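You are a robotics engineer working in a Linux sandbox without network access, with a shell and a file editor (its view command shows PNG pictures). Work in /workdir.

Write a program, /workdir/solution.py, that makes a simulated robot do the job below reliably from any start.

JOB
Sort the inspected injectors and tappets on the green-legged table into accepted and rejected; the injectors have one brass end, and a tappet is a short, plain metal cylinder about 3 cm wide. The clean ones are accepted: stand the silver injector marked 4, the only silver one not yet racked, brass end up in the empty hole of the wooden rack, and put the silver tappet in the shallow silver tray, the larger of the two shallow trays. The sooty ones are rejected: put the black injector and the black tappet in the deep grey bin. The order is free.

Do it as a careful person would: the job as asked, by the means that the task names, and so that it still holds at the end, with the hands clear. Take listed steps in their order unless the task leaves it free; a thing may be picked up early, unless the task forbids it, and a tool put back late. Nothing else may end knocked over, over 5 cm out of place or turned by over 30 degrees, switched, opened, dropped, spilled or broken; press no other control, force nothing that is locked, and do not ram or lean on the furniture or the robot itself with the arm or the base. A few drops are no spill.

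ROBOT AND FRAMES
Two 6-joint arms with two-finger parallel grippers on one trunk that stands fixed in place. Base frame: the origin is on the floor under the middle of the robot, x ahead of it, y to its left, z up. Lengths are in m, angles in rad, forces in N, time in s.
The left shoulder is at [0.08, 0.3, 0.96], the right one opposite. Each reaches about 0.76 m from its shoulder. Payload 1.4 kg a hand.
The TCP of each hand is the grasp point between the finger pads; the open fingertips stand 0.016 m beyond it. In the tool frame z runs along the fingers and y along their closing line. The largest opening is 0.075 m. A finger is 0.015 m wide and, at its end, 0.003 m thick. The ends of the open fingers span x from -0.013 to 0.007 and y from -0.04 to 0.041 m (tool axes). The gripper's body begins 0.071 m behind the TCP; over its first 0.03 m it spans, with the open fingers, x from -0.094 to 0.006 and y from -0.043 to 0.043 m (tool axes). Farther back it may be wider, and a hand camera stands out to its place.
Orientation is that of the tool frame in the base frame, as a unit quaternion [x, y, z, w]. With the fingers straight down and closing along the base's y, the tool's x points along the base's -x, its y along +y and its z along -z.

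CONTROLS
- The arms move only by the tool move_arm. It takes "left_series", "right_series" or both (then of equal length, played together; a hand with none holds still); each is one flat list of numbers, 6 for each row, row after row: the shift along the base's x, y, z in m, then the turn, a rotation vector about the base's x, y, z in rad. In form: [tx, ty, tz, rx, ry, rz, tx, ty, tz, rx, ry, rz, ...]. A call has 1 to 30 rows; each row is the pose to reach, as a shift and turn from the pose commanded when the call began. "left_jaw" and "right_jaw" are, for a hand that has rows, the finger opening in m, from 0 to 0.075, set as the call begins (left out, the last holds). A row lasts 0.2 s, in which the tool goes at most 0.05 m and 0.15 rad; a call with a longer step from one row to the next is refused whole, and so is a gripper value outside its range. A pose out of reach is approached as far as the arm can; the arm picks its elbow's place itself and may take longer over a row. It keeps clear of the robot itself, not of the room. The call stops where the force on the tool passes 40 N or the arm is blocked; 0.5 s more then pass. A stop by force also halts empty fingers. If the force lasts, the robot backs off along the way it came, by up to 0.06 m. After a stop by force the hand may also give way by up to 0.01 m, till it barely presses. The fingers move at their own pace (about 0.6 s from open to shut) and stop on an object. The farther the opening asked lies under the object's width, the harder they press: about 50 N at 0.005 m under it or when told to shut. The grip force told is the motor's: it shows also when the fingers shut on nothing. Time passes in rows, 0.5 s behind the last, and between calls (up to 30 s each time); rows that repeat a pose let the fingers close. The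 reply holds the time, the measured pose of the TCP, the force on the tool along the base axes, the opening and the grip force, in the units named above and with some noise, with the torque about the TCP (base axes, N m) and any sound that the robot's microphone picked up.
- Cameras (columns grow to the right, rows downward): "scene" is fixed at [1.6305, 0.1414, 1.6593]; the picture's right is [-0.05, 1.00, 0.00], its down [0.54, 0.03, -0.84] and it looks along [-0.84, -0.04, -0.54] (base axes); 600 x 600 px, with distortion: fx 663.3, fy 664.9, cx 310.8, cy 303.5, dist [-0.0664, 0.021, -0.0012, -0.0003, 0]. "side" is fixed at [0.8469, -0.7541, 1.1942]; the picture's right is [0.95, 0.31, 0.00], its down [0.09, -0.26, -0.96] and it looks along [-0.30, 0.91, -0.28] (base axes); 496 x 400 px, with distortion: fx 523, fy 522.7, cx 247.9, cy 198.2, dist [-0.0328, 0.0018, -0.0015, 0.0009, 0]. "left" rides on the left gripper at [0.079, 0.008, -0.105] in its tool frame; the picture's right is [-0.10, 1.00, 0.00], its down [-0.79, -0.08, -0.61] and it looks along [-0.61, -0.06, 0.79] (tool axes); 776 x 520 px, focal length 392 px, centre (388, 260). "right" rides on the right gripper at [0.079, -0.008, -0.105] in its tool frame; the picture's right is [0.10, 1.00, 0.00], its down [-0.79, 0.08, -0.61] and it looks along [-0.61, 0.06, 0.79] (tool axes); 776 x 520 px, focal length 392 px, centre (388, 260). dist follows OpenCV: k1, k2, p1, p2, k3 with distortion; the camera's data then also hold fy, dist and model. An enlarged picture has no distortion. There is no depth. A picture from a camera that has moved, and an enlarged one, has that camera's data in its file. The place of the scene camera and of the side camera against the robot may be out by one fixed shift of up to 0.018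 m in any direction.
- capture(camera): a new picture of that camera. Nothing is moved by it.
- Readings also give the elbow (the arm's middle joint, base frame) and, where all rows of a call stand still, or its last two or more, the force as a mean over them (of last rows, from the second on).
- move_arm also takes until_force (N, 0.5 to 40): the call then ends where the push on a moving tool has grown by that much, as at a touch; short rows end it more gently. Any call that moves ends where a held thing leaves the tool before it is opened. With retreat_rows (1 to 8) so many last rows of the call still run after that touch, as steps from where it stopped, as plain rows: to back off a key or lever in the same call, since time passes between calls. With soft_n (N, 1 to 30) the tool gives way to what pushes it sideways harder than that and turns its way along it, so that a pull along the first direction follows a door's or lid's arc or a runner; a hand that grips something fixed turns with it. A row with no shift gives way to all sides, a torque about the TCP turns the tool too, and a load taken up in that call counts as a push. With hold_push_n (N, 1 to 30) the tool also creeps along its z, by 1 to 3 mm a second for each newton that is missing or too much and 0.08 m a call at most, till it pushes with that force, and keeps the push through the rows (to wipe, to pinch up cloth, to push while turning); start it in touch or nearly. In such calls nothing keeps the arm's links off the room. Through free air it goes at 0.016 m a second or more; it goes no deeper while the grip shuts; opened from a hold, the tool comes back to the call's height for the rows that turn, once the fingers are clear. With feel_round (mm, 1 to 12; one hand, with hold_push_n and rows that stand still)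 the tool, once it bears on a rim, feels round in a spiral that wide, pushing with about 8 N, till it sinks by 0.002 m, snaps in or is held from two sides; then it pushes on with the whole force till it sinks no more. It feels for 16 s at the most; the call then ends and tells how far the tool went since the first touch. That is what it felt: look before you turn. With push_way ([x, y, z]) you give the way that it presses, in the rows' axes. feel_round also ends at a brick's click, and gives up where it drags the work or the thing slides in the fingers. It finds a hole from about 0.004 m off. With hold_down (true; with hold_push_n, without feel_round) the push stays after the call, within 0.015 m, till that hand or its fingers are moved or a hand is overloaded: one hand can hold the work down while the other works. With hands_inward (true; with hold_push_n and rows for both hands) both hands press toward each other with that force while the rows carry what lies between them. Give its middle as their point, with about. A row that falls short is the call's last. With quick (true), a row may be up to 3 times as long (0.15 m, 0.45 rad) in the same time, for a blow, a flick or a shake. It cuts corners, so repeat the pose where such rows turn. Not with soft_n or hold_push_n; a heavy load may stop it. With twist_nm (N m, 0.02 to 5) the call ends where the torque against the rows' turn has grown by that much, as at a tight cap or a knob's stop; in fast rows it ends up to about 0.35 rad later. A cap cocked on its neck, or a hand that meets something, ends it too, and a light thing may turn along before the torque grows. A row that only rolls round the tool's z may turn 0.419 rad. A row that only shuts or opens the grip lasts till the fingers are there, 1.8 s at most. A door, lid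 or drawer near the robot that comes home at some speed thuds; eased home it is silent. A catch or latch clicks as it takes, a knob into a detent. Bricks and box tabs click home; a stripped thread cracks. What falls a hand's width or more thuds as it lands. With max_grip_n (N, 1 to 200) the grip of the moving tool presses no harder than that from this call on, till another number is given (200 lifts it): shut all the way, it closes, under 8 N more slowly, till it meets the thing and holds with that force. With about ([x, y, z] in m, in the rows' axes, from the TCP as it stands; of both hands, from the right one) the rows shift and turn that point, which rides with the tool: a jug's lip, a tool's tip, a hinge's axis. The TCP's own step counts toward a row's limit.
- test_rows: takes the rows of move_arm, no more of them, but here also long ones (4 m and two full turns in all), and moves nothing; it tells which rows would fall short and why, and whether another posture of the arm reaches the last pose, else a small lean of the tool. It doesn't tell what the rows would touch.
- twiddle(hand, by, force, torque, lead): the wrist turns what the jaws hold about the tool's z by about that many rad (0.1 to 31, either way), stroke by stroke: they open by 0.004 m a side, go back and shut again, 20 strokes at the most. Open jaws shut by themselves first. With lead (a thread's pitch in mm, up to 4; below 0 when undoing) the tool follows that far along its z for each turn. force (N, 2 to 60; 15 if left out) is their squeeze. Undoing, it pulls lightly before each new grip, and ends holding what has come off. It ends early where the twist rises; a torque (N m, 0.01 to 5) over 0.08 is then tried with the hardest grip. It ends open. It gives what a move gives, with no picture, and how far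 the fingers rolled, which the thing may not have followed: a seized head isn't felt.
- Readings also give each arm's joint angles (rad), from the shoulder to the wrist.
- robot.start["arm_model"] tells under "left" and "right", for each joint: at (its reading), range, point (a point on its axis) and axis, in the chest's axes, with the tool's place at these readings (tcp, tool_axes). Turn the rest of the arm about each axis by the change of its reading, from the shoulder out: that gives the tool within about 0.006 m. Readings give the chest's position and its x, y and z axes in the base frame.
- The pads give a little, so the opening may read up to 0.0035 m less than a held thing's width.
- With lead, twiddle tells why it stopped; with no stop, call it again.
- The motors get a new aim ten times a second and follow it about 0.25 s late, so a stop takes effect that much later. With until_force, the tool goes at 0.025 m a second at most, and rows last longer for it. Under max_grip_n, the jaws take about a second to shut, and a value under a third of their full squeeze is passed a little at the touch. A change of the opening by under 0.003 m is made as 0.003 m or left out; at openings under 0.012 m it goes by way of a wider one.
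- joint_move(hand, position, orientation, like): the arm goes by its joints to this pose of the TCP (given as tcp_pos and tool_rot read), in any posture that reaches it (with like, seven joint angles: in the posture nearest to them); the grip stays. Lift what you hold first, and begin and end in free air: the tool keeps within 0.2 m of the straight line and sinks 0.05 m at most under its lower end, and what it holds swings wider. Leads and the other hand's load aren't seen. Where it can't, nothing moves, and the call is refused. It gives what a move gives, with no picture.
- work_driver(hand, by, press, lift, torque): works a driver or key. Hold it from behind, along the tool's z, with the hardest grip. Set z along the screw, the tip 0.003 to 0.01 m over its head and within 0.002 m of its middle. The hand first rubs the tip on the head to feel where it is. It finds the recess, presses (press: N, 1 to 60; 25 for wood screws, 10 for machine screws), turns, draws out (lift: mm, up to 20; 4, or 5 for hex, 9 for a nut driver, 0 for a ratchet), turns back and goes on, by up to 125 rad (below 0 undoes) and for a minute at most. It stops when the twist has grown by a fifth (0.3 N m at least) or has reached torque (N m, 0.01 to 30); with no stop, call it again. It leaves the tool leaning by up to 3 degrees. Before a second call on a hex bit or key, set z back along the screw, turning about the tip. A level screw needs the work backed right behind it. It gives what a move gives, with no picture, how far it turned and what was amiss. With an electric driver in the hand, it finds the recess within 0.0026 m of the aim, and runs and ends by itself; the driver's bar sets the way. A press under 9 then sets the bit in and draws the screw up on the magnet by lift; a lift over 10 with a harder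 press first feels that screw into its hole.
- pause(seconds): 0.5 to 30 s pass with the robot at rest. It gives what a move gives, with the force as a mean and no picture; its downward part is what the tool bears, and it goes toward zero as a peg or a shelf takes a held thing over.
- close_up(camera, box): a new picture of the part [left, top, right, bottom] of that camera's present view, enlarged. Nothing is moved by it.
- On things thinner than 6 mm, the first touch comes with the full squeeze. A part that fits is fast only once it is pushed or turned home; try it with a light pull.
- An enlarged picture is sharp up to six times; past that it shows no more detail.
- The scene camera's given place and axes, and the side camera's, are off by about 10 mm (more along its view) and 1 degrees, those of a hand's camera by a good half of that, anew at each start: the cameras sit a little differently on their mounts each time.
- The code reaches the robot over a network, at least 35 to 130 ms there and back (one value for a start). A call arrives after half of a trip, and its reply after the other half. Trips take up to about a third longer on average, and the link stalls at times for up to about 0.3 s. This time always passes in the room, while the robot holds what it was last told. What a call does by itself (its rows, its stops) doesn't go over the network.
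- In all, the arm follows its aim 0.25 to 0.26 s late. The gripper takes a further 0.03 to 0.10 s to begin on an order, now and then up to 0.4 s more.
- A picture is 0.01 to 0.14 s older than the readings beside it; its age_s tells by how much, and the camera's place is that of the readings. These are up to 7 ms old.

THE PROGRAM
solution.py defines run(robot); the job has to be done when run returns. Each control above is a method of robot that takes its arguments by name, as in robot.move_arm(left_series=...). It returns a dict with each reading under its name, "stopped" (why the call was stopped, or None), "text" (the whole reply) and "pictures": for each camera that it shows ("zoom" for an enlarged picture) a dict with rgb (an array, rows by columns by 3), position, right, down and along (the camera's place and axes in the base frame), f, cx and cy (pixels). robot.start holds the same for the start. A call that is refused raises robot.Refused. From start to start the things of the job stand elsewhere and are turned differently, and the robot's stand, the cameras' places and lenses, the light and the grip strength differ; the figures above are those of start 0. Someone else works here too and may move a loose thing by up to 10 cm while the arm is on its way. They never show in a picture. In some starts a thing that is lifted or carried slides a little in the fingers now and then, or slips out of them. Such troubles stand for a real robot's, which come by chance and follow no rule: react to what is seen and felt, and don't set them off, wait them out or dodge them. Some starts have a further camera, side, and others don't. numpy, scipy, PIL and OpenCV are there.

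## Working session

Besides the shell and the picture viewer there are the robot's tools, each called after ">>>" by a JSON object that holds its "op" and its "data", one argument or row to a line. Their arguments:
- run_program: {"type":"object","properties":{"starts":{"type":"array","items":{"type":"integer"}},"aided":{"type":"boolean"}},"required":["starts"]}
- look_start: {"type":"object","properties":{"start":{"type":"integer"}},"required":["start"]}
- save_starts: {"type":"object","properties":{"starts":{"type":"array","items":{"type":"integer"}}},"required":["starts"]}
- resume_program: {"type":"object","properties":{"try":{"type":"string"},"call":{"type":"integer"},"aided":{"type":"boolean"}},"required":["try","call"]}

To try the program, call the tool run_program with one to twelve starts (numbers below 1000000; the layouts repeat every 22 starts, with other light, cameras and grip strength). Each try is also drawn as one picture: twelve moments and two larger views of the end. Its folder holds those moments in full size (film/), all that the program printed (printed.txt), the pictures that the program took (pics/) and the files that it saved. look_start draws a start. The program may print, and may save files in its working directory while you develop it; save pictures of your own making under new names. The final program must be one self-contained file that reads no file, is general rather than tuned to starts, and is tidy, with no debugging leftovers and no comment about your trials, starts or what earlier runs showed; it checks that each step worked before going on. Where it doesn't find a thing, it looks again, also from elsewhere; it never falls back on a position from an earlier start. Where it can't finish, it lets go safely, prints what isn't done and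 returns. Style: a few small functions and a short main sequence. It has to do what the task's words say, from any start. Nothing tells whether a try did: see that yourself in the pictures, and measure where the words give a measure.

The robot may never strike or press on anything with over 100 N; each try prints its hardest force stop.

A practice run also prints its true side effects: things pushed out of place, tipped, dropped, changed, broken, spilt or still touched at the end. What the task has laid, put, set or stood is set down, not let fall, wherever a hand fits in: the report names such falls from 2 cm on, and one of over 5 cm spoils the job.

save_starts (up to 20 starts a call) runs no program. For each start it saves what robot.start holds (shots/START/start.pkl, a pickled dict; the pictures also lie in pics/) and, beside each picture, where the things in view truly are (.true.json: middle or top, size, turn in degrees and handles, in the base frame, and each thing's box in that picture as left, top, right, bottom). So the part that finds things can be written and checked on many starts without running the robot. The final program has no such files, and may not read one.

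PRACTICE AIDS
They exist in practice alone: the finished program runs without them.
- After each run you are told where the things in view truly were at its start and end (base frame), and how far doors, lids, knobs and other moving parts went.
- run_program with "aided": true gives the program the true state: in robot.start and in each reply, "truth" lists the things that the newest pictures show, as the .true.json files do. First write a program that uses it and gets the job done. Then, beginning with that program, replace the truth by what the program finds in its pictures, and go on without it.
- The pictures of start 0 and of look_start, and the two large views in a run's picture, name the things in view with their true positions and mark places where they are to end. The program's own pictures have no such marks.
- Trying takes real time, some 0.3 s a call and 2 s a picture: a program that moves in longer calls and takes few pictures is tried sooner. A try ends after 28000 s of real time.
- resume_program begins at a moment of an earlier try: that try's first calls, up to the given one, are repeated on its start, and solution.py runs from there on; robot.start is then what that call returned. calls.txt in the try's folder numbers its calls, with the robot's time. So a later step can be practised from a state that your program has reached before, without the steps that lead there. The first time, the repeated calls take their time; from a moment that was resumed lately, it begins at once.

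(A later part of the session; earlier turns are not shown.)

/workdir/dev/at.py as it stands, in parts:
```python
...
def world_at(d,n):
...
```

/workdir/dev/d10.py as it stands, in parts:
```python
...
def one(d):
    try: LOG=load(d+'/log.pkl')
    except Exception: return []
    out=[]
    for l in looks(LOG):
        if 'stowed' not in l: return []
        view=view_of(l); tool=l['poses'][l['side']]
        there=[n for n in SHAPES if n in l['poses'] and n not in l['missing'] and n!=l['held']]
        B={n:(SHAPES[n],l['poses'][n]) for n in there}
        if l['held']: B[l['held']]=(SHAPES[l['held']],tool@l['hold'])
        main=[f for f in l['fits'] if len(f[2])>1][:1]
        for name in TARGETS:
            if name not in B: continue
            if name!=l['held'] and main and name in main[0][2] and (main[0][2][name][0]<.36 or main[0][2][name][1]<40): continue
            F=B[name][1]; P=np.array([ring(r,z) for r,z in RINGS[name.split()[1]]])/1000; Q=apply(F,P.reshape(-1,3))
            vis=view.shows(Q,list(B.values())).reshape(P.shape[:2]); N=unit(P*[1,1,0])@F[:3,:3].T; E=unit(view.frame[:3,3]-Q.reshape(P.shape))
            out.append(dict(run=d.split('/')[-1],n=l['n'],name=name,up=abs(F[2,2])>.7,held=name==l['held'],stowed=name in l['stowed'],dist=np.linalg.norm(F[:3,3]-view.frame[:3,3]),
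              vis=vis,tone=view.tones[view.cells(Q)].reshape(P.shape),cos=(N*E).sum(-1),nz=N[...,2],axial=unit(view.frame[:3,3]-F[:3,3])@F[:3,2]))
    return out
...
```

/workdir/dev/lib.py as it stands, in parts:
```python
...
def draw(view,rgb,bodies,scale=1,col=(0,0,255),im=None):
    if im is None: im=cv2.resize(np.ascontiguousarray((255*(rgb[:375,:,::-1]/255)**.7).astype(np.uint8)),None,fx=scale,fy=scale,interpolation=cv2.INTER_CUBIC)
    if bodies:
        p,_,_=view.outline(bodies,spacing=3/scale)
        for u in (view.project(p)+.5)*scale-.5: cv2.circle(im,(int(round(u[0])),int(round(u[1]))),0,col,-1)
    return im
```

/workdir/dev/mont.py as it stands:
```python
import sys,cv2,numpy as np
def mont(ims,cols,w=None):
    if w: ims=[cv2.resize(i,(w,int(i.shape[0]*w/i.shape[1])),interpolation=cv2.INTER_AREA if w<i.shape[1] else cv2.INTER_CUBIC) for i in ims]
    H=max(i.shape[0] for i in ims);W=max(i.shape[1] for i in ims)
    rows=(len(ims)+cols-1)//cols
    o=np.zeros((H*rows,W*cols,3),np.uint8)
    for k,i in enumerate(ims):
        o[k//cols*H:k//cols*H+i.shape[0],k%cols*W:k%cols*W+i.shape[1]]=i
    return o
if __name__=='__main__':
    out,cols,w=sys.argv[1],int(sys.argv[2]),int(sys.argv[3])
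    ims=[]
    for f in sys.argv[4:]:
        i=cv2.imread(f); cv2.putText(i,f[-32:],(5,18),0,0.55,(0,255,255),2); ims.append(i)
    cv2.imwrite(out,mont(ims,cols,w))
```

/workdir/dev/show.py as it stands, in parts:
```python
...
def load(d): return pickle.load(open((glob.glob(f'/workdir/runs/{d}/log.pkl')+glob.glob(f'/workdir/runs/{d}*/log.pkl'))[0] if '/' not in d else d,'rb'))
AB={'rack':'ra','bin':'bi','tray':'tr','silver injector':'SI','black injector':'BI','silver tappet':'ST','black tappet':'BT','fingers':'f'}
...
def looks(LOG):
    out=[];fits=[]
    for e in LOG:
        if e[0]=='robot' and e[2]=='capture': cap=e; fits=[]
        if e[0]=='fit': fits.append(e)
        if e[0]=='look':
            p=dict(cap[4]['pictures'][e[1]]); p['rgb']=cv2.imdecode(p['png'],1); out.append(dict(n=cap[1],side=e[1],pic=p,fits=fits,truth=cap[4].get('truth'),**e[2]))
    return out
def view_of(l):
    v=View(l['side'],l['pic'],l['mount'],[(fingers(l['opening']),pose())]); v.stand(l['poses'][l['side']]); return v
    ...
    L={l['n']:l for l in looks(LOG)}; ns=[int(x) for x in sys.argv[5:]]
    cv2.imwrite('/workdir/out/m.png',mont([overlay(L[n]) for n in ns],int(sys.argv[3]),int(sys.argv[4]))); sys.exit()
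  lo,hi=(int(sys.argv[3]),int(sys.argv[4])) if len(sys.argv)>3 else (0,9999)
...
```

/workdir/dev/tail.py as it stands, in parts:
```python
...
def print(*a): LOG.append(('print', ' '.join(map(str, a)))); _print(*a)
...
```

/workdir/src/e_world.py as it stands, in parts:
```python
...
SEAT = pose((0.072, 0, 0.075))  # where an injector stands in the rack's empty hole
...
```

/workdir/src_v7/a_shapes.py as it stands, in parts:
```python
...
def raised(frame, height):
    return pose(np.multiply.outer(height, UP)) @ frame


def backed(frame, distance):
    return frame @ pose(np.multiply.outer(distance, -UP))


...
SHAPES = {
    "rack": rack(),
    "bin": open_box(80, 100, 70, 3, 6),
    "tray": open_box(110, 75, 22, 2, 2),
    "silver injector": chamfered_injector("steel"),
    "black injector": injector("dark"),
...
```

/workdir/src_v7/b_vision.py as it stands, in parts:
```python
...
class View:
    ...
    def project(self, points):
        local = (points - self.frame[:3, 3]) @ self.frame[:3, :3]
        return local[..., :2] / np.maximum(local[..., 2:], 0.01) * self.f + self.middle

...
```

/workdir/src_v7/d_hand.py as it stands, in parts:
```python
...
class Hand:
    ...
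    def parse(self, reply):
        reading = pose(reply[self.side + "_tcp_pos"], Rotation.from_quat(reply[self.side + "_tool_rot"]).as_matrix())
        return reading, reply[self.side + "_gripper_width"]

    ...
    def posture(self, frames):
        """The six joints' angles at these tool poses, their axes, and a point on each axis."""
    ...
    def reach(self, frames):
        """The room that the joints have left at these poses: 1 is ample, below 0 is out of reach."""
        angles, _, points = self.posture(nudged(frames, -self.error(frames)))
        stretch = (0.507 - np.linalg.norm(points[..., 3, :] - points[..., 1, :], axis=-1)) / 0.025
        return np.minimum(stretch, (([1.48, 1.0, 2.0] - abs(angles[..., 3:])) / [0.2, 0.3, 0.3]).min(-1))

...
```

```bash
cd /workdir/dev && python show.py 025_start232 q 0 400 | head -50; cat at.py; cat lib.py; cat build.sh
```

```text
15 == pick ['right', 'silver injector']
16   jaw 0.062 -> 0.062 0.1 
25   jaw 0.0 -> 0.0296 49.3 
30   jaw 0.07 -> 0.0697 0.1 
31   jaw 0.07 -> 0.0697 0.0 
31 PRINT TEST: dropped, all forgotten
43 == pick ['right', 'silver injector']
44   jaw 0.062 -> 0.0617 0.1 
53   jaw 0.0 -> 0.03 50.0 
57 == put ['right']
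69   jaw 0.04 -> 0.04 0.0 
75 == pick ['right', 'black injector']
76   jaw 0.048 -> 0.048 0.0 
81   !! right hand out of reach, approached as far as the arm can row 2 (row 2: joint 4, 6 at its end (1 is at the shoulder); short by 0.004 m and
82   !! right hand out of reach, approached as far as the arm can row 3 (row 3: joint 6 at its end (1 is at the shoulder); short by 0.015 m and 0.
82 PRINT the right arm does not get to its place
82 == pick ['right', 'black injector']
83   jaw 0.048 -> 0.048 0.0 
90 PRINT the right arm does not get to its place
90 == pick ['right', 'black injector']
91   jaw 0.048 -> 0.048 0.1 
96 PRINT the right arm does not get to its place
96 == pick ['right', 'black injector']
97   jaw 0.048 -> 0.048 0.1 
102 PRINT the right arm does not get to its place
102 == pick ['right', 'black injector']
103   jaw 0.048 -> 0.048 0.1 
108 PRINT the right arm does not get to its place
108 == pick ['right', 'black injector']
109   jaw 0.048 -> 0.048 0.1 
114 PRINT the right arm does not get to its place
114 == pick ['right', 'black injector']
115   jaw 0.048 -> 0.048 0.1 
120 PRINT the right arm does not get to its place
120 == pick ['right', 'black injector']
121   jaw 0.048 -> 0.048 0.2 
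126 PRINT the right arm does not get to its place
126 == pick ['right', 'black injector']
127   jaw 0.048 -> 0.048 0.1 
132 PRINT the right arm does not get to its place
132 == pick ['right', 'black injector']
133   jaw 0.048 -> 0.048 0.1 
138 PRINT the right arm does not get to its place
138 == pick ['right', 'black injector']
139   jaw 0.048 -> 0.048 0.1 
144 PRINT the right arm does not get to its place
144 == pick ['right', 'black injector']
145   jaw 0.048 -> 0.048 0.1 
150 PRINT the right arm does not get to its place
150 == pick ['right', 'black injector']
"world_at(run, n): the world as logged after look n"
from show import *
def world_at(d,n):
    LOG=load(d); st=dict(LOG[0][1]); st['pictures']={c:{**p,'rgb':cv2.imdecode(p['png'],1)} for c,p in st['pics'].items()}
    class R:
        start=st
        def capture(s,camera): return {'pictures':{camera:s.pic}}
    W=World(R()); L=looks(LOG); l=[x for x in L if x['n']==n][0]; W.robot.pic=l['pic']
    W.belief.poses,W.belief.cov,W.missing,W.stowed=dict(l['poses']),l['cov'].copy(),set(l['missing']),set(l['stowed'])
    for h in W.hands:
        rs=[e[4] for e in LOG if e[0]=='robot' and e[1]<=n and e[2]=='move_arm' and h.side+'_series' in e[3]]
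        h.reading,h.opening=h.parse(rs[-1])
    h=[h for h in W.hands if h.side==l['side']][0]; h.held,h.hold=l['held'],l['hold']
    return W,h,l
import sys,pickle,glob,json,time,os
os.environ['OMP_NUM_THREADS']=os.environ['OPENBLAS_NUM_THREADS']='1'
sys.path.insert(0,'/workdir/dev')
from mont import mont
for _f in sorted(glob.glob('/workdir/src/[a-y]_*.py')): exec(compile(open(_f).read(),_f,'exec'))
np.set_printoptions(linewidth=200,suppress=True,precision=1)
NAMES={'diesel injector':'silver injector','sooty injector':'black injector','bucket tappet':'silver tappet','sooty tappet':'black tappet','parts bin':'bin','tappet tray':'tray','injector rack':'rack'}
def truth_poses(*lists):
    o={}
    for L in lists:
      for t in L or []:
        if t['name']=='injector rack fourth hole' and 'rack' not in o: o['rack']=pose([t['top'][0],t['top'][1]+.072,.85],turn([0,0,-np.pi/2]))
        if t['name'] not in NAMES or (t['name']=='diesel injector' and t['centre'][2]>0.905): continue
        n=NAMES[t['name']];c=np.array(t['centre']);y=np.radians(t['yaw'])
        if n=='black injector':
            R=turn([0,0,y])@turn([0,np.radians(85.2),0]); o[n]=pose(np.r_[c[:2],.8627]+R[:,2]*.0165,R)
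        elif n=='silver injector': o[n]=pose([c[0],c[1],.919],turn([0,0,y+np.pi/2]))
        else: o[n]=pose([c[0],c[1],.85+.0123*('tappet' in n)],turn([0,0,y]))
    return o
def draw(view,rgb,bodies,scale=1,col=(0,0,255),im=None):
    if im is None: im=cv2.resize(np.ascontiguousarray((255*(rgb[:375,:,::-1]/255)**.7).astype(np.uint8)),None,fx=scale,fy=scale,interpolation=cv2.INTER_CUBIC)
    if bodies:
        p,_,_=view.outline(bodies,spacing=3/scale)
        for u in (view.project(p)+.5)*scale-.5: cv2.circle(im,(int(round(u[0])),int(round(u[1]))),0,col,-1)
    return im
#!/bin/bash
# usage: build.sh [final|dev|hook]
cd /workdir; cat src/[a-y]_*.py > solution.py
if [ -f "dev/$1.py" ]; then sed -e "/#HOOK/r dev/$1.py" dev/tail.py >> solution.py; elif [ "$1" != final ]; then cat dev/tail.py >> solution.py; fi
python -c "import ast;ast.parse(open('solution.py').read())"
```

```bash
cd /workdir/dev && python show.py 025_start232 v 69 96 | cut -c1-200; cat > e1.py <<'E'
from at import *
L=load(sys.argv[1]); lo,hi=int(sys.argv[2]),int(sys.argv[3])
W,h,l=world_at(sys.argv[1],looks(L)[-1]['n']); H={x.side:x for x in W.hands}
np.set_printoptions(precision=2)
for e in L:
    if e[0]=='robot' and e[2]=='move_arm' and lo<=e[1]<=hi:
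        s='left' if 'left_series' in e[3] else 'right'; F,_=H[s].parse(e[4])
        print(e[1],s,len(e[3][s+'_series'])//6,np.array(e[4][s+'_joint angles']),'model',H[s].posture(F)[0],[ (k[:60],str(e[4][k])[:150]) for k in e[4] if 'reach' in k][:1])
print(L[0][1]['arm_model']['right'])
E
python e1.py 025_start232 70 92
```

```text
69   jaw 0.04 -> 0.04 0.0 
70    go (676 -20 983) 8,68,1 err (2.0 -0.2 12.6) F (-1 -1 -2) w40.0
71    go (676 -20 983) 8,68,1 err (0.8 -0.0 5.0) F (-2 -2 1) w40.0
72    go (677 -20 1015) 9,71,2 err (0.0 -1.1 0.4) F (6 3 2) w40.0
73    go (633 -49 1015) 27,52,-49 err (-0.1 0.2 2.3) F (11 6 4) w40.0
74    go (633 -49 989) 28,50,-49 err (-0.3 -0.7 -2.2) F (-7 -2 -1) w40.0
75 r (633 -47 988) d(1 2 1) 0.2 ra55/480 bi65/364 tr51/182 SI67/233 ST66/93 
75    plan_place r BI 2.1 (701 -174 883) 3,51,4
75    plan_pick r BI 3.0 (530 -183 869) -72,44,4
75 == pick ['right', 'black injector']
76   jaw 0.048 -> 0.048 0.0 
78    go (509 -116 961) -59,44,22 err (18.0 9.8 5.5) F (-4 -5 -4) w48.0
79    go (509 -116 961) -59,44,22 err (-3.0 -0.1 -5.8) F (6 4 -0) w48.0
80 r (506 -114 955) d(0 3 -0) 1.2 bi69/711 BI55/193 BT72/46 
81   !! right hand out of reach, approached as far as the arm can row 2 (row 2: joint 4, 6 at its end (1 is at the shoulder); short by 0.004 m and
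81    go (518 -144 909) -71,44,4 err (-12.4 29.1 45.0) F (-4 -4 -4) w48.0
82   !! right hand out of reach, approached as far as the arm can row 3 (row 3: joint 6 at its end (1 is at the shoulder); short by 0.015 m and 0.
82 PRINT the right arm does not get to its place
82    plan_place r BI 2.5 (701 -173 884) 6,51,4
82    plan_pick r BI 3.4 (530 -180 870) -70,45,6
82 == pick ['right', 'black injector']
83   jaw 0.048 -> 0.048 0.0 
85    go (486 -113 967) -24,67,78 err (-2.0 1.5 9.4) F (2 0 -0) w48.0
86    go (486 -113 967) -24,67,78 err (-0.9 0.7 2.3) F (-0 2 2) w48.0
88    go (507 -113 960) -58,45,23 err (-0.1 -0.3 0.4) F (4 2 -1) w48.0
89    go (507 -113 960) -58,45,23 err (-0.0 0.2 -0.3) F (5 5 0) w48.0
90    go (507 -113 960) -58,45,23 err (-0.3 -0.1 0.2) F (3 2 -1) w48.0
90 PRINT the right arm does not get to its place
90    plan_place r BI 2.5 (701 -173 884) 6,51,4
90    plan_pick r BI 3.4 (530 -180 870) -70,45,6
90 == pick ['right', 'black injector']
91   jaw 0.048 -> 0.048 0.1 
92    go (506 -113 960) -25,73,83 err (0.2 -0.1 -0.2) F (-0 -0 2) w48.0
94    go (507 -113 960) -58,45,23 err (-0.0 -0.5 -0.4) F (3 3 -0) w48.0
95    go (507 -113 960) -58,45,23 err (0.3 0.6 -0.5) F (4 3 -0) w48.0
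96    go (507 -113 960) -58,45,23 err (-0.4 -0.7 0.3) F (2 0 -1) w48.0
96 PRINT the right arm does not get to its place
96    plan_place r BI 2.5 (701 -173 884) 6,51,4
96    plan_pick r BI 3.4 (530 -180 870) -70,45,6
96 == pick ['right', 'black injector']
70 right 6 [0.49 0.9  0.   0.9  0.03 1.87 0.19] model [ 0.49  0.68 -0.66 -0.04  0.3   0.19] []
71 right 3 [0.49 0.9  0.   0.91 0.03 1.87 0.19] model [ 0.49  0.67 -0.66 -0.04  0.3   0.19] []
72 right 4 [0.49 0.88 0.   0.85 0.08 1.87 0.19] model [ 0.49  0.69 -0.61 -0.09  0.3   0.19] []
73 right 25 [ 0.46  0.78  0.    0.85  0.48  1.53 -0.84] model [ 0.45  0.79 -0.6  -0.49 -0.04 -0.84] []
74 right 4 [ 0.45  0.81  0.    0.9   0.45  1.53 -0.84] model [ 0.45  0.77 -0.66 -0.46 -0.04 -0.84] []
76 right 5 [ 0.45  0.81  0.    0.91  0.44  1.53 -0.84] model [ 0.45  0.77 -0.66 -0.45 -0.04 -0.84] []
77 right 30 [0.56 0.65 0.   1.16 0.53 2.29 0.64] model [ 0.56  0.93 -0.92 -0.54  0.72  0.63] []
78 right 24 [0.56 0.9  0.   0.64 1.44 2.34 2.04] model [ 0.56  0.67 -0.39 -1.44  0.77  2.04] []
79 right 5 [0.56 0.85 0.   0.76 1.44 2.33 2.03] model [ 0.56  0.72 -0.52 -1.45  0.76  2.03] []
81 right 9 [0.56 0.85 0.   0.76 1.44 2.33 2.02] model [ 0.56  0.72 -0.52 -1.45  0.75  2.02] [('right hand out of reach, approached as far as the arm can', 'row 2 (row 2: joint 4, 6 at its end (1 is at the shoulder); short by 0.004 m and 0.035 rad)')]
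82 right 3 [0.58 0.75 0.   0.89 1.43 2.33 2.05] model [ 0.58  0.83 -0.65 -1.43  0.76  2.05] [('right hand out of reach, approached as far as the arm can', 'row 3 (row 3: joint 6 at its end (1 is at the shoulder); short by 0.015 m and 0.052 rad)')]
83 right 5 [0.58 0.75 0.   0.89 1.43 2.33 2.05] model [ 0.58  0.83 -0.65 -1.43  0.76  2.05] []
84 right 30 [0.61 0.42 0.   1.45 0.87 2.39 2.05] model [ 0.61  1.17 -1.21 -0.89  0.82  2.05] []
85 right 16 [ 0.65  0.18  0.    2.1  -0.1   2.51  2.02] model [ 0.64  1.42 -1.86  0.06  0.94  2.02] []
86 right 3 [ 0.64  0.19  0.    2.12 -0.12  2.5   2.01] model [ 0.64  1.41 -1.88  0.09  0.93  2.01] []
87 right 30 [0.61 0.31 0.   1.87 0.19 2.49 2.03] model [ 0.61  1.28 -1.63 -0.22  0.92  2.03] []
88 right 4 [0.61 0.3  0.   1.92 0.1  2.51 2.03] model [ 0.61  1.29 -1.68 -0.13  0.93  2.03] []
89 right 26 [0.61 0.3  0.   1.92 0.11 2.5  2.04] model [ 0.61  1.29 -1.67 -0.14  0.93  2.04] []
90 right 18 [0.61 0.3  0.   1.92 0.11 2.51 2.04] model [ 0.61  1.29 -1.68 -0.14  0.93  2.04] []
91 right 5 [0.61 0.3  0.   1.92 0.11 2.51 2.04] model [ 0.61  1.29 -1.68 -0.14  0.93  2.04] []
92 right 8 [ 0.62  0.29  0.    2.17 -0.45  2.55  1.97] model [ 0.62  1.31 -1.93  0.41  0.97  1.97] []
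{'at': [-0.00436, 0.46722, 0.0, 1.63345, 1.04057, 1.57882, -0.00384], 'range': [[-2.58309, 3.01942], [-1.53589, 2.05949], [0.0, 0.0], [0.03491, 3.05433], [-1.53589, 1.53589], [0.03491, 3.10669], [-2.05949, 2.05949]], 'point': [[0.06, -0.3, -0.0409], [0.08, -0.3001, 0.0], [0.08, -0.3001, 0.0], [0.1989, -0.3006, 0.2357], [0.4406, -0.3017, 0.1636], [0.4801, -0.3019, 0.0896], [0.4407, -0.302, 0.0543]], 'axis': [[0.0, 0.0, 1.0], [0.0044, 1.0, 0.0], [0.0, 0.0, 0.0], [0.0044, 1.0, 0.0], [0.0044, 1.0, 0.0], [-1.0, 0.0044, -0.0003], [0.0003, -0.008, -1.0]], 'slides': [False, False, False, False, False, False, False], 'tcp': [0.3967, -0.303, -0.0767], 'tool_axes': [[-1.0, 0.0005, -0.0003], [0.0005, 1.0, -0.008], [0.0003, -0.008, -1.0]]}
```

View /workdir/runs/025_start232/film.png

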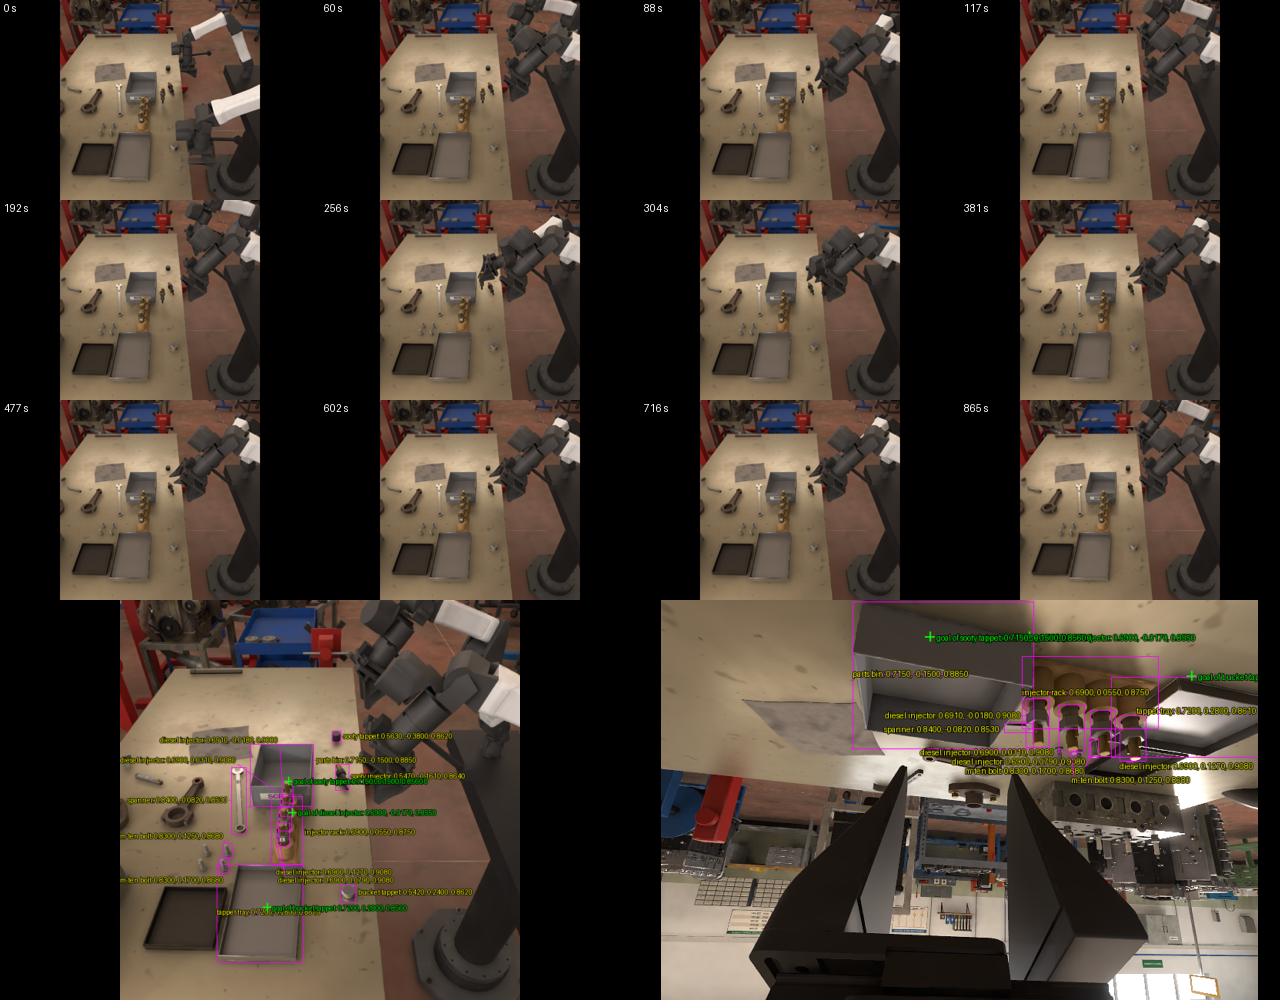

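```bash
cd /workdir; cd dev; ls -la ../runs/*/log.pkl | awk '{print $5/1e6,$9}' | sed 's/..\/runs\///;s/\/log.pkl//' | tr '\n' ';'; cat > e2.py <<'E'
from at import *
for d in sorted(glob.glob('/workdir/runs/0[12]*_start*/log.pkl')):
    if int(d.split('/')[-2][:3])<13: continue
    try:
        L=load(d); ls=[(e[1]) for e in L if e[0]=='robot' and e[2]=='capture']
        W,h,l=world_at(d,ls[-1]); H={x.side:x for x in W.hands}
    except Exception as x: print(d,'skip',repr(x)[:40]); continue
    plans={}; out=[]
    for e in L:
        if e[0]=='plan' and e[1]=='plan_pick': plans[e[2],e[3]]=e[4]
        if e[0]=='call' and e[1]=='pick':
            s,n=[x for x in e[2] if x]; c,g=plans[s,n]
            r=H[s].reach(np.array([g,backed(g,.022),backed(g,.055),raised(backed(g,.1),.02)]))
            if r[:3].min()<0.15 or r[3]<-.5: out.append('%s%s c%.1f %s'%(s[0],AB[n],c,np.round(r,1)))
    print(d.split('/')[-2],'; '.join(out))
E
python e2.py 2>&1 | cut -c1-220
```

```text
8.47982 004_start14;7.38108 005_start14;13.4376 006_start1;13.4342 006_start11;13.4353 006_start17;13.4377 006_start19;13.4345 006_start3;13.4401 006_start6;24.0119 007_start0;38.1951 008_start0;26.4167 008_start1;22.932 008_start17;35.3329 008_start19;28.7179 008_start4;26.1472 008_start6;5.22732 009_start10;4.9836 009_start12;5.94157 009_start13;4.96925 009_start14;5.91747 009_start15;5.90681 009_start17;5.29224 009_start19;5.93418 009_start2;6.1521 009_start5;6.14701 009_start7;4.97905 009_start8;4.85535 009_start9;27.1932 010_start17;26.3437 010_start19;25.529 010_start24;24.0153 010_start25;23.2772 010_start29;22.9065 010_start30;26.044 010_start31;24.4942 011_start10;40.3091 011_start11;21.7169 011_start12;36.7432 011_start13;38.0037 011_start14;33.7392 011_start15;24.4306 012_start19;26.9279 012_start5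;23.8599 013_start100;22.9112 013_start101;27.5902 013_start102;23.6076 013_start103;23.359 013_start104;24.4662 013_start105;26.2569 013_start106;23.3769 013_start107;25.5702 013_start108;23.0154 013_start109;25.58 013_start110;24.8164 013_start111;31.8864 014_start112;32.3165 014_start114;23.2923 014_start115;23.359 014_start116;22.0483 014_start117;24.2084 014_start118;24.1092 014_start119;25.4358 014_start120;25.3266 014_start121;27.0147 014_start129;28.6301 014_start130;26.592 015_start131;31.3712 015_start132;37.9843 015_start133;31.8042 015_start135;31.0938 015_start136;23.6766 016_start137;22.9525 016_start138;26.5253 016_start139;31.2143 016_start140;23.6322 024_start212;36.2941 024_start221;65.7579 025_start217;32.4817 025_start230;16.1195 025_start232;75.264 025_start233;87.4494 025_start235;013_start100 rBI c2.8 [ 0.3  0.  -1.3 -2. ]
013_start101 rBI c2.3 [ 0.6  0.4 -0.2 -1.8]
013_start102 
013_start103 
013_start104 rBI c2.6 [ 0.7  0.7  0.4 -1.8]
013_start105 
013_start106 
013_start107 
013_start108 
013_start109 rBI c5.7 [ 0.5  0.4  0.1 -1. ]
013_start110 
013_start111 
014_start112 
014_start114 rBI c6.8 [ 0.6  0.6  0.3 -1.5]; lST c2.9 [-0.   0.1  0.2 -0.3]; rSI c8.3 [ 0.6  0.5  0.3 -0.8]
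014_start115 
014_start116 
014_start117 
014_start118 
014_start119 
014_start120 
014_start121 rBI c4.6 [ 0.4  0.3  0.  -0.8]
014_start129 
014_start130 
015_start131 rBI c5.6 [ 0.6  0.5  0.2 -1.1]
015_start132 rSI c14.5 [-0.1 -0.   0.   0.1]
015_start133 rSI c15.1 [ 0.7  0.6  0.2 -1.3]; rSI c5.2 [ 1.   0.6 -0.2 -2. ]; rSI c4.8 [ 1.2  0.8  0.1 -2. ]
015_start135 rSI c2.5 [ 0.7  0.3 -0.5 -2. ]
015_start136 lST c2.6 [-0.   0.1  0.2 -0.2]; lSI c62.2 [0.1 0.4 0.8 1. ]; lSI c7.2 [ 1.1  0.8  0.1 -1.7]
016_start137 
016_start138 
016_start139 
016_start140 rBI c3.3 [ 0.7  0.7  0.6 -0.9]
024_start212 
024_start221 
025_start217 rBT c12.9 [ 0.5  0.4  0.2 -0.5]
025_start230 
025_start232 rBI c3.0 [ 0.4  0.1 -1.3 -2. ]; rBI c3.4 [ 0.6  0.3 -0.8 -2. ]; rBI c3.4 [ 0.6  0.3 -0.8 -2. ]; rBI c3.4 [ 0.6  0.3 -0.8 -2. ]; rBI c3.4 [ 0.6  0.3 -0.8 -2. ]; rBI c3.4 [ 0.6  0.3 -0.8 -2. ]; rBI c3.4 [ 0.6 
025_start233 rBI c2.7 [ 0.6  0.4 -0.2 -1.8]
025_start235 
```

```bash
cd /workdir/dev && cat both.py; python show.py 025_start233 s 0 75 | cut -c1-170; cat d5.py
```

```text
_lower = lower_into_hole; _put = put; _done = []; _mode = []
def _forget(world):
    for n in ('black injector', 'black tappet', 'silver tappet'):
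        if n not in world.stowed and n in world.belief.poses:
            world.belief.drop(n); world.missing.add(n); world.tumbled.add(n)
def put(world, hand):
    if hand.held == 'silver injector' and not _done and world['rack'][0, 3] < 0.72 and world['rack'][1, 3] > 0.03:
        _done.append(1); world.lose(hand); hand.grip(0.07); hand.grip(0.07); _forget(world); raise Setback('TEST: dropped, all forgotten')
    _put(world, hand)
def lower_into_hole(hand, sighted):
    if _done: return _lower(hand, sighted)
    hand.settle(sighted(0.058), 0.003, 0.004); hand.settle(sighted(0.033), 0.0015, 0.004); hand.settle(pose((0.003, 0, 0)) @ sighted(0.028), 0.001, 0.004)
    _done.append(1); hand.world.lose(hand); hand.grip(LOOSE); _forget(hand.world); raise Setback('TEST: let go over the hole, all forgotten')
3 r (461 -165 1112) d(0 0 0) 0.0  MISS BT,tr,SI,BI,ST
6 l (459 162 1114) d(-2 3 2) 2.0 ra63/507 bi58/547 MISS BT
7 r (462 -163 1112) d(0 -0 -0) 0.2 ra65/470 bi64/552 tr68/216 SI71/182 BI50/8 ST65/115 MISS BT
8 l (459 163 1113) d(-0 0 0) 0.0 ra63/506 bi58/529 tr86/189 SI59/205 BI59/119 ST66/121 MISS BT
10 r (400 -210 1090) d(1 -0 0) 0.9 ra63/343 bi65/414 tr69/156 SI65/167 BI51/100 ST62/101 
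10    plan_place r SI 5.2 (691 -66 925) 5,62,0
10    plan_pick r SI 5.4 (541 -72 919) 25,62,0
10    plan_place l SI 9.1 (691 -67 925) -12,77,0
10    plan_pick l SI 14.5 (541 -72 919) -37,74,0
10 == pick ['right', 'silver injector']
11   jaw 0.062 -> 0.0621 0.0 
13 r (457 -114 980) d(-2 -4 -3) 0.5 ra60/424 bi54/508 tr69/411 SI55/268 ST50/98 
15 r (496 -93 942) d(0 1 -1) 0.1 ra61/418 bi54/319 tr65/400 SI70/324 BI49/168 ST52/105 
17 r (519 -81 928) d(-3 1 0) 0.7 ra60/458 bi57/312 tr70/388 SI68/389 BI51/208 ST59/111 
19 r (537 -71 920) d(-0 1 -1) 0.1 ra62/438 bi56/317 tr70/374 SI69/438 BI53/185 ST63/121 
21   jaw 0.0 -> 0.0299 53.1 
25 r (585 -73 948) d(1 -0 -1) 0.1 ra66/610 bi56/457 tr71/266 ST71/149 hold(0.9 0.0 -0.3) a-117.0 m69,69,56/417 
25 == put ['right']
25    plan_place r SI 5.4 (690 -71 925) 3,63,0
25    plan_place r SI 5.4 (689 -70 925) 5,71,0
28 r (693 -71 1001) d(1 -2 -1) 0.2 ra51/380 bi72/286 hold(0.9 0.0 -0.3) a-117.0 m57,59,48/417 
30 r (690 -70 982) d(0 -0 0) 0.1 ra46/662 bi73/321 hold(1.0 0.0 -0.3) a-117.0 m60,60,53/419 
32 r (690 -70 956) d(1 0 -0) 0.3 ra63/841 bi67/594 hold(0.9 0.0 -0.3) a-117.1 m64,66,54/389 
37   jaw 0.04 -> 0.0399 0.1 
37 PRINT TEST: let go over the hole, all forgotten
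41 r (460 -157 1114) d(-1 3 3) 0.6 ra62/471 bi64/562 tr62/277 MISS BI,SI,BT
42 l (459 161 1113) d(-0 -0 -0) 0.0 ra60/510 bi58/542 tr86/191 ST64/121 MISS SI,BT
43 r (460 -157 1114) d(-0 0 0) 0.0 ra63/471 bi63/565 tr62/274 ST61/115 MISS SI,BT
44 l (459 161 1113) d(-0 0 0) 0.0 ra61/510 bi59/545 tr87/190 BI58/118 ST65/120 MISS SI,BT
46 r (398 -209 1090) d(0 0 0) 0.2 ra65/419 bi62/393 tr75/139 BI52/101 ST58/101 MISS SI
48 l (399 210 1091) d(0 -0 0) 0.3 ra58/383 bi60/434 tr67/593 BI63/100 ST61/94 MISS SI
49 r (398 -208 1090) d(-0 0 0) 0.0 ra65/418 bi62/391 tr72/140 BI55/103 ST54/103 BT80/92 MISS SI
50 l (399 210 1091) d(-0 0 0) 0.0 ra59/382 bi60/434 tr66/595 BI60/98 ST62/95 MISS SI
52 r (461 -361 1088) d(-1 -1 -0) 0.2 ra62/247 bi69/667 BI59/148 BT90/24 MISS SI
54 l (459 361 1089) d(-2 -0 -1) 0.5 ra55/409 bi62/57 tr63/494 ST62/131 MISS SI
55 r (460 -360 1089) d(-0 0 0) 0.0 ra58/242 bi67/667 BI64/148 BT85/25 MISS SI
56 l (461 362 1090) d(2 1 1) 0.4 ra23/411 bi31/59 tr37/496 ST23/129 MISS SI
58 r (382 -112 1061) d(1 -1 0) 0.2 ra62/311 bi63/358 tr69/434 BI61/109 ST57/85 BT79/38 MISS SI
60 l (378 110 1059) d(-2 -1 -1) 0.5 ra62/444 bi54/279 tr67/538 BI58/83 ST57/67 BT75/40 MISS SI
61 r (382 -112 1061) d(-0 0 0) 0.0 ra61/312 bi64/359 tr71/435 BI56/109 ST65/88 BT80/37 MISS SI
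62 l (378 110 1059) d(0 -0 -0) 0.0 ra63/446 bi53/280 tr65/539 BI55/86 ST59/65 BT76/37 MISS SI
64 r (459 -157 1110) d(-1 1 0) 0.4 ra62/472 bi64/559 tr64/267 BI58/10 ST67/113 MISS SI
66 l (460 158 1109) d(-2 -1 0) 0.4 ra59/514 bi59/533 tr87/197 BI63/116 ST66/124 MISS SI
67 r (459 -157 1110) d(-0 0 0) 0.0 ra62/472 bi64/558 tr62/269 BI66/10 ST65/112 MISS SI
68 l (460 158 1109) d(0 -0 0) 0.0 ra60/513 bi59/533 tr88/196 BI65/116 ST65/124 MISS SI
68    plan_place r BI 1.8 (717 -235 880) 0,51,0
68    plan_pick r BI 2.7 (559 -179 870) -64,46,6
68 == pick ['right', 'black injector']
69   jaw 0.048 -> 0.0479 0.0 
72 r (528 -116 957) d(1 1 -2) 0.3 ra57/98 bi55/828 BI54/180 BT78/65 MISS SI
74 r (543 -141 910) d(0 1 -0) 0.3 ra69/43 bi53/865 BI64/209 BT80/68 MISS SI
from show import *
from multiprocessing import Pool
name='silver injector'
def one(d):
    LOG=load(d+'/log.pkl'); out=[]; L=[l for l in looks(LOG) if not(l['held'] or 'rack' in l['missing'] or l['poses'][l['side']][2,3]<1.04)]
    full=[l for l in L if name in l['stowed']][:2]; empty=[l for l in L if name not in l['stowed'] and name not in l['missing']][-1:]
    for l in full+empty:
        W=World.__new__(World); W.hands=[]; W.belief=Belief(SHAPES); W.belief.poses,W.belief.cov=dict(l['poses']),l['cov'].copy()
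        was=W[name]; W.belief.drop(name); W.missing=set(l['missing'])|{name}; W.tumbled={name}; W.stowed=set()
        W.search(view_of(l),name)
        out.append((name in l['stowed'],'none' if name in W.missing else 'seat' if W.in_place(name) else 'same' if np.linalg.norm((W[name]-was)[:3,3])<.015 else 'OTHER '+d[-8:]+' %d'%l['n']))
    return out
if __name__=='__main__':
    import collections
    print(collections.Counter(sum(Pool(2).map(one,sorted(glob.glob('/workdir/runs/01[3-6]_start*'))),[])))
```

```bash
cd /workdir/dev && cat > e3.py <<'E'
from show import *
ims=[]
for d,ns in (('025_start233',(41,42,54,56)),('025_start235',None),('025_start217',None)):
    LOG=load(d); L={l['n']:l for l in looks(LOG)}
    if ns is None: ns=[n for n,l in L.items() if 'silver injector' in l['missing'] and n>25][:4]
    for n in ns:
        l=L[n]; v=view_of(l); seat=l['poses']['rack']@SEAT
        im=draw(v,l['pic']['rgb'],[(SHAPES['silver injector'],seat)],3)
        c=(v.project(seat[:3,3])*3).astype(int); im=np.pad(im,((200,200),(200,200),(0,0)))
        im=im[c[1]+50:c[1]+350,c[0]+50:c[0]+350][::-1,::-1].copy(); cv2.putText(im,'%s %d'%(d[-3:],n),(5,20),0,.7,(0,255,255),2); ims.append(im)
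cv2.imwrite('/workdir/out/m.png',mont(ims,4,300))
E
python e3.py
```

```text
Traceback (most recent call last):
  File "/workdir/dev/e3.py", line 10, in <module>
    im=im[c[1]+50:c[1]+350,c[0]+50:c[0]+350][::-1,::-1].copy(); cv2.putText(im,'%s %d'%(d[-3:],n),(5,20),0,.7,(0,255,255),2); ims.append(im)
                                                                ~~~~~~~~~~~^^^^^^^^^^^^^^^^^^^^^^^^^^^^^^^^^^^^^^^^^^^^^^^^^
cv2.error: OpenCV(4.12.0) :-1: error: (-5:Bad argument) in function 'putText'
> Overload resolution failed:
>  - Layout of the output array img is incompatible with cv::Mat
>  - Expected Ptr<cv::UMat> for argument 'img'
```

View /workdir/out/m.png

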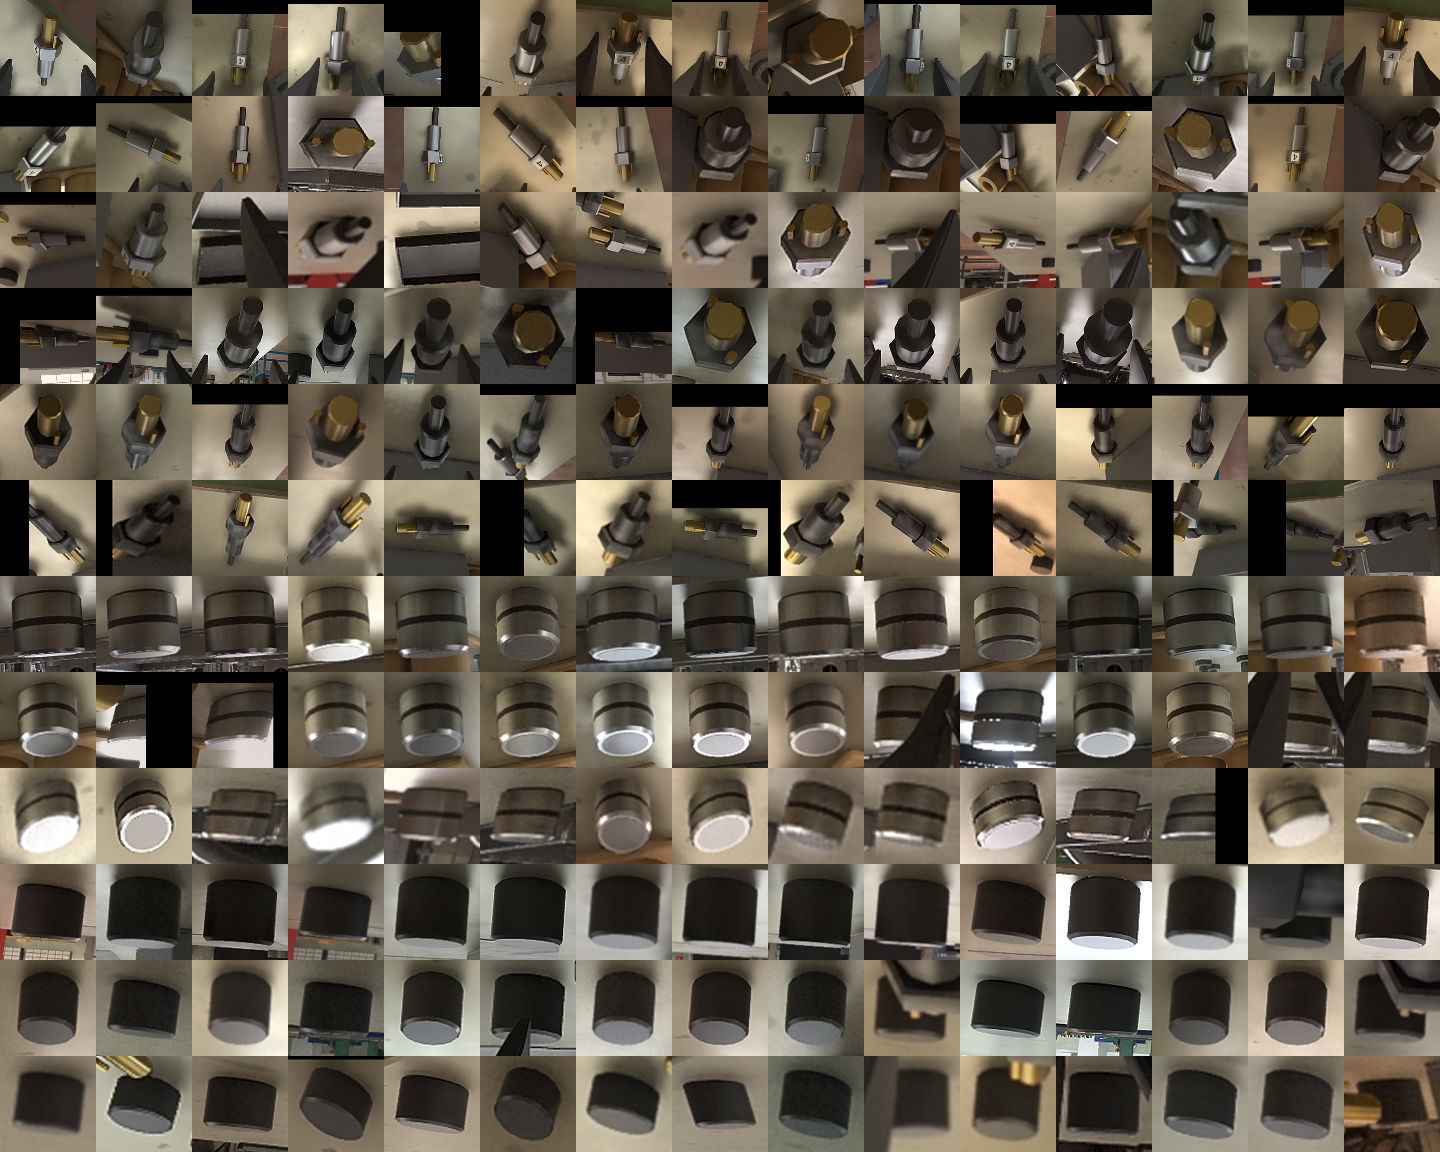

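```bash
cd /workdir/dev && sed -i "s/and n>25\]/and n>25 and l['poses'][l['side']][2,3]>1.04]/" e3.py && python e3.py
```

```text
Traceback (most recent call last):
  File "/workdir/dev/e3.py", line 10, in <module>
    im=im[c[1]+50:c[1]+350,c[0]+50:c[0]+350][::-1,::-1].copy(); cv2.putText(im,'%s %d'%(d[-3:],n),(5,20),0,.7,(0,255,255),2); ims.append(im)
                                                                ~~~~~~~~~~~^^^^^^^^^^^^^^^^^^^^^^^^^^^^^^^^^^^^^^^^^^^^^^^^^
cv2.error: OpenCV(4.12.0) :-1: error: (-5:Bad argument) in function 'putText'
> Overload resolution failed:
>  - Layout of the output array img is incompatible with cv::Mat
>  - Expected Ptr<cv::UMat> for argument 'img'
```

View /workdir/out/m.png

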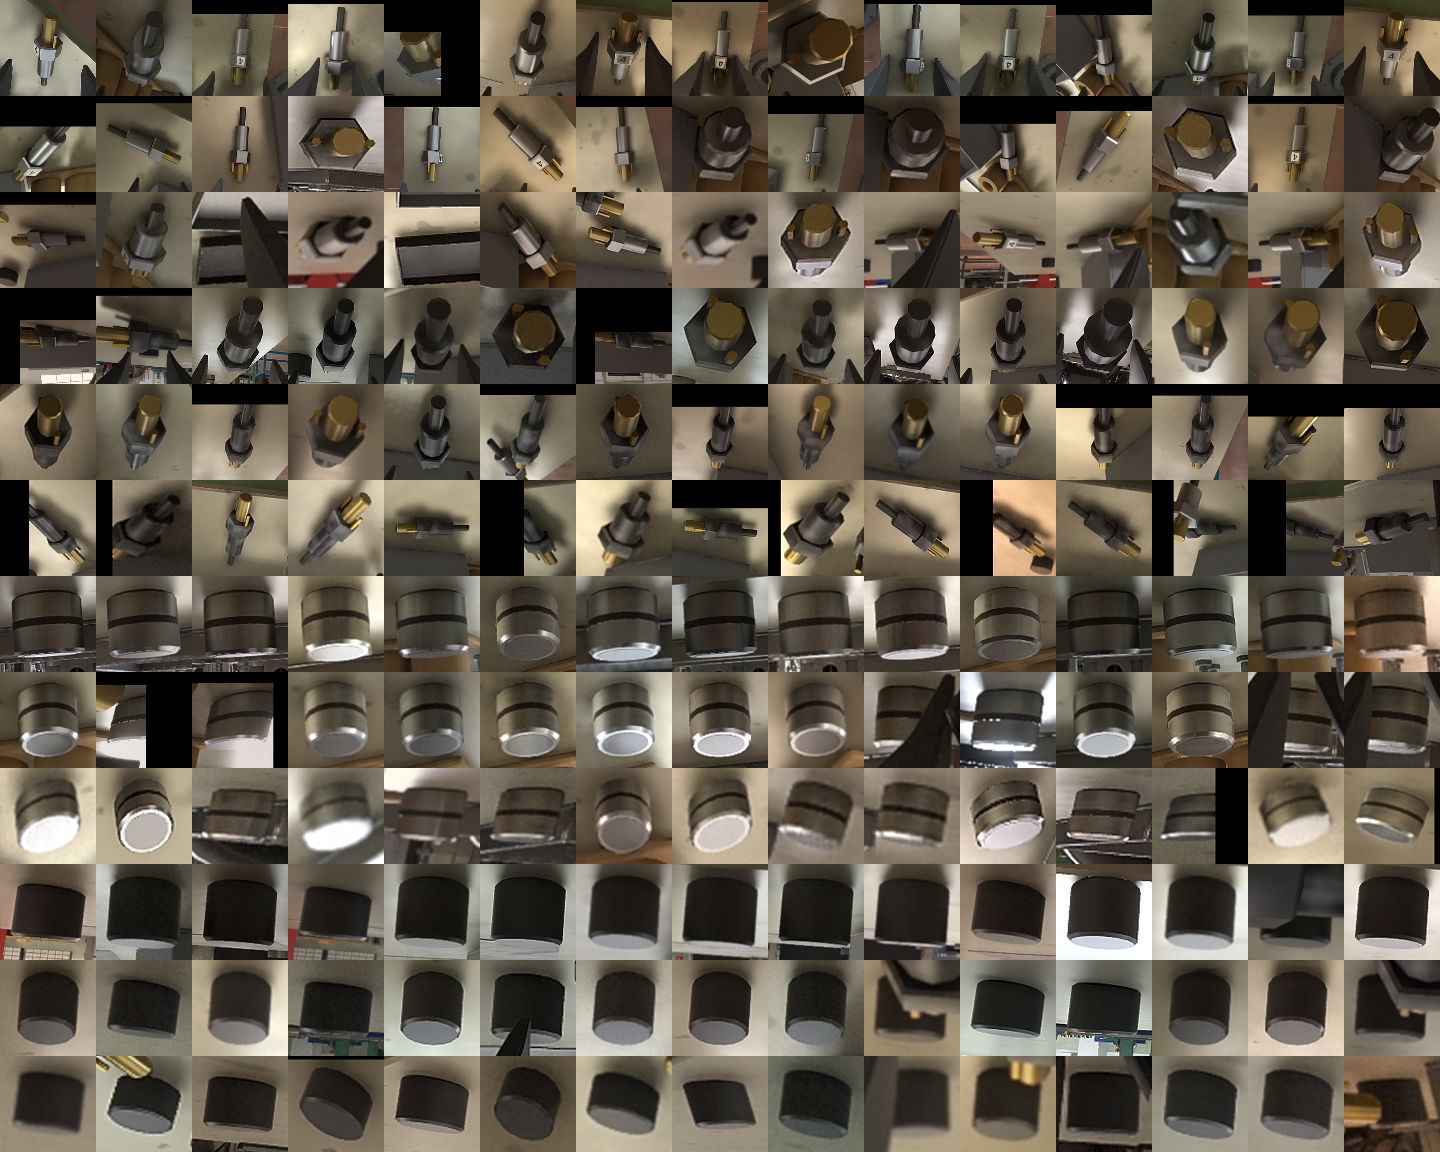

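```bash
cd /workdir/dev && rm ../out/m.png; sed -i "s/c=(v.project(seat\[:3,3\])\*3).astype(int)/c=(np.clip(v.project(seat[:3,3]),0,v.size)*3).astype(int)/" e3.py && python e3.py; ls -la ../out/m.png
```

```text
-rw-r--r-- 1 agent agent 1236674 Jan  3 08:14 ../out/m.png
```

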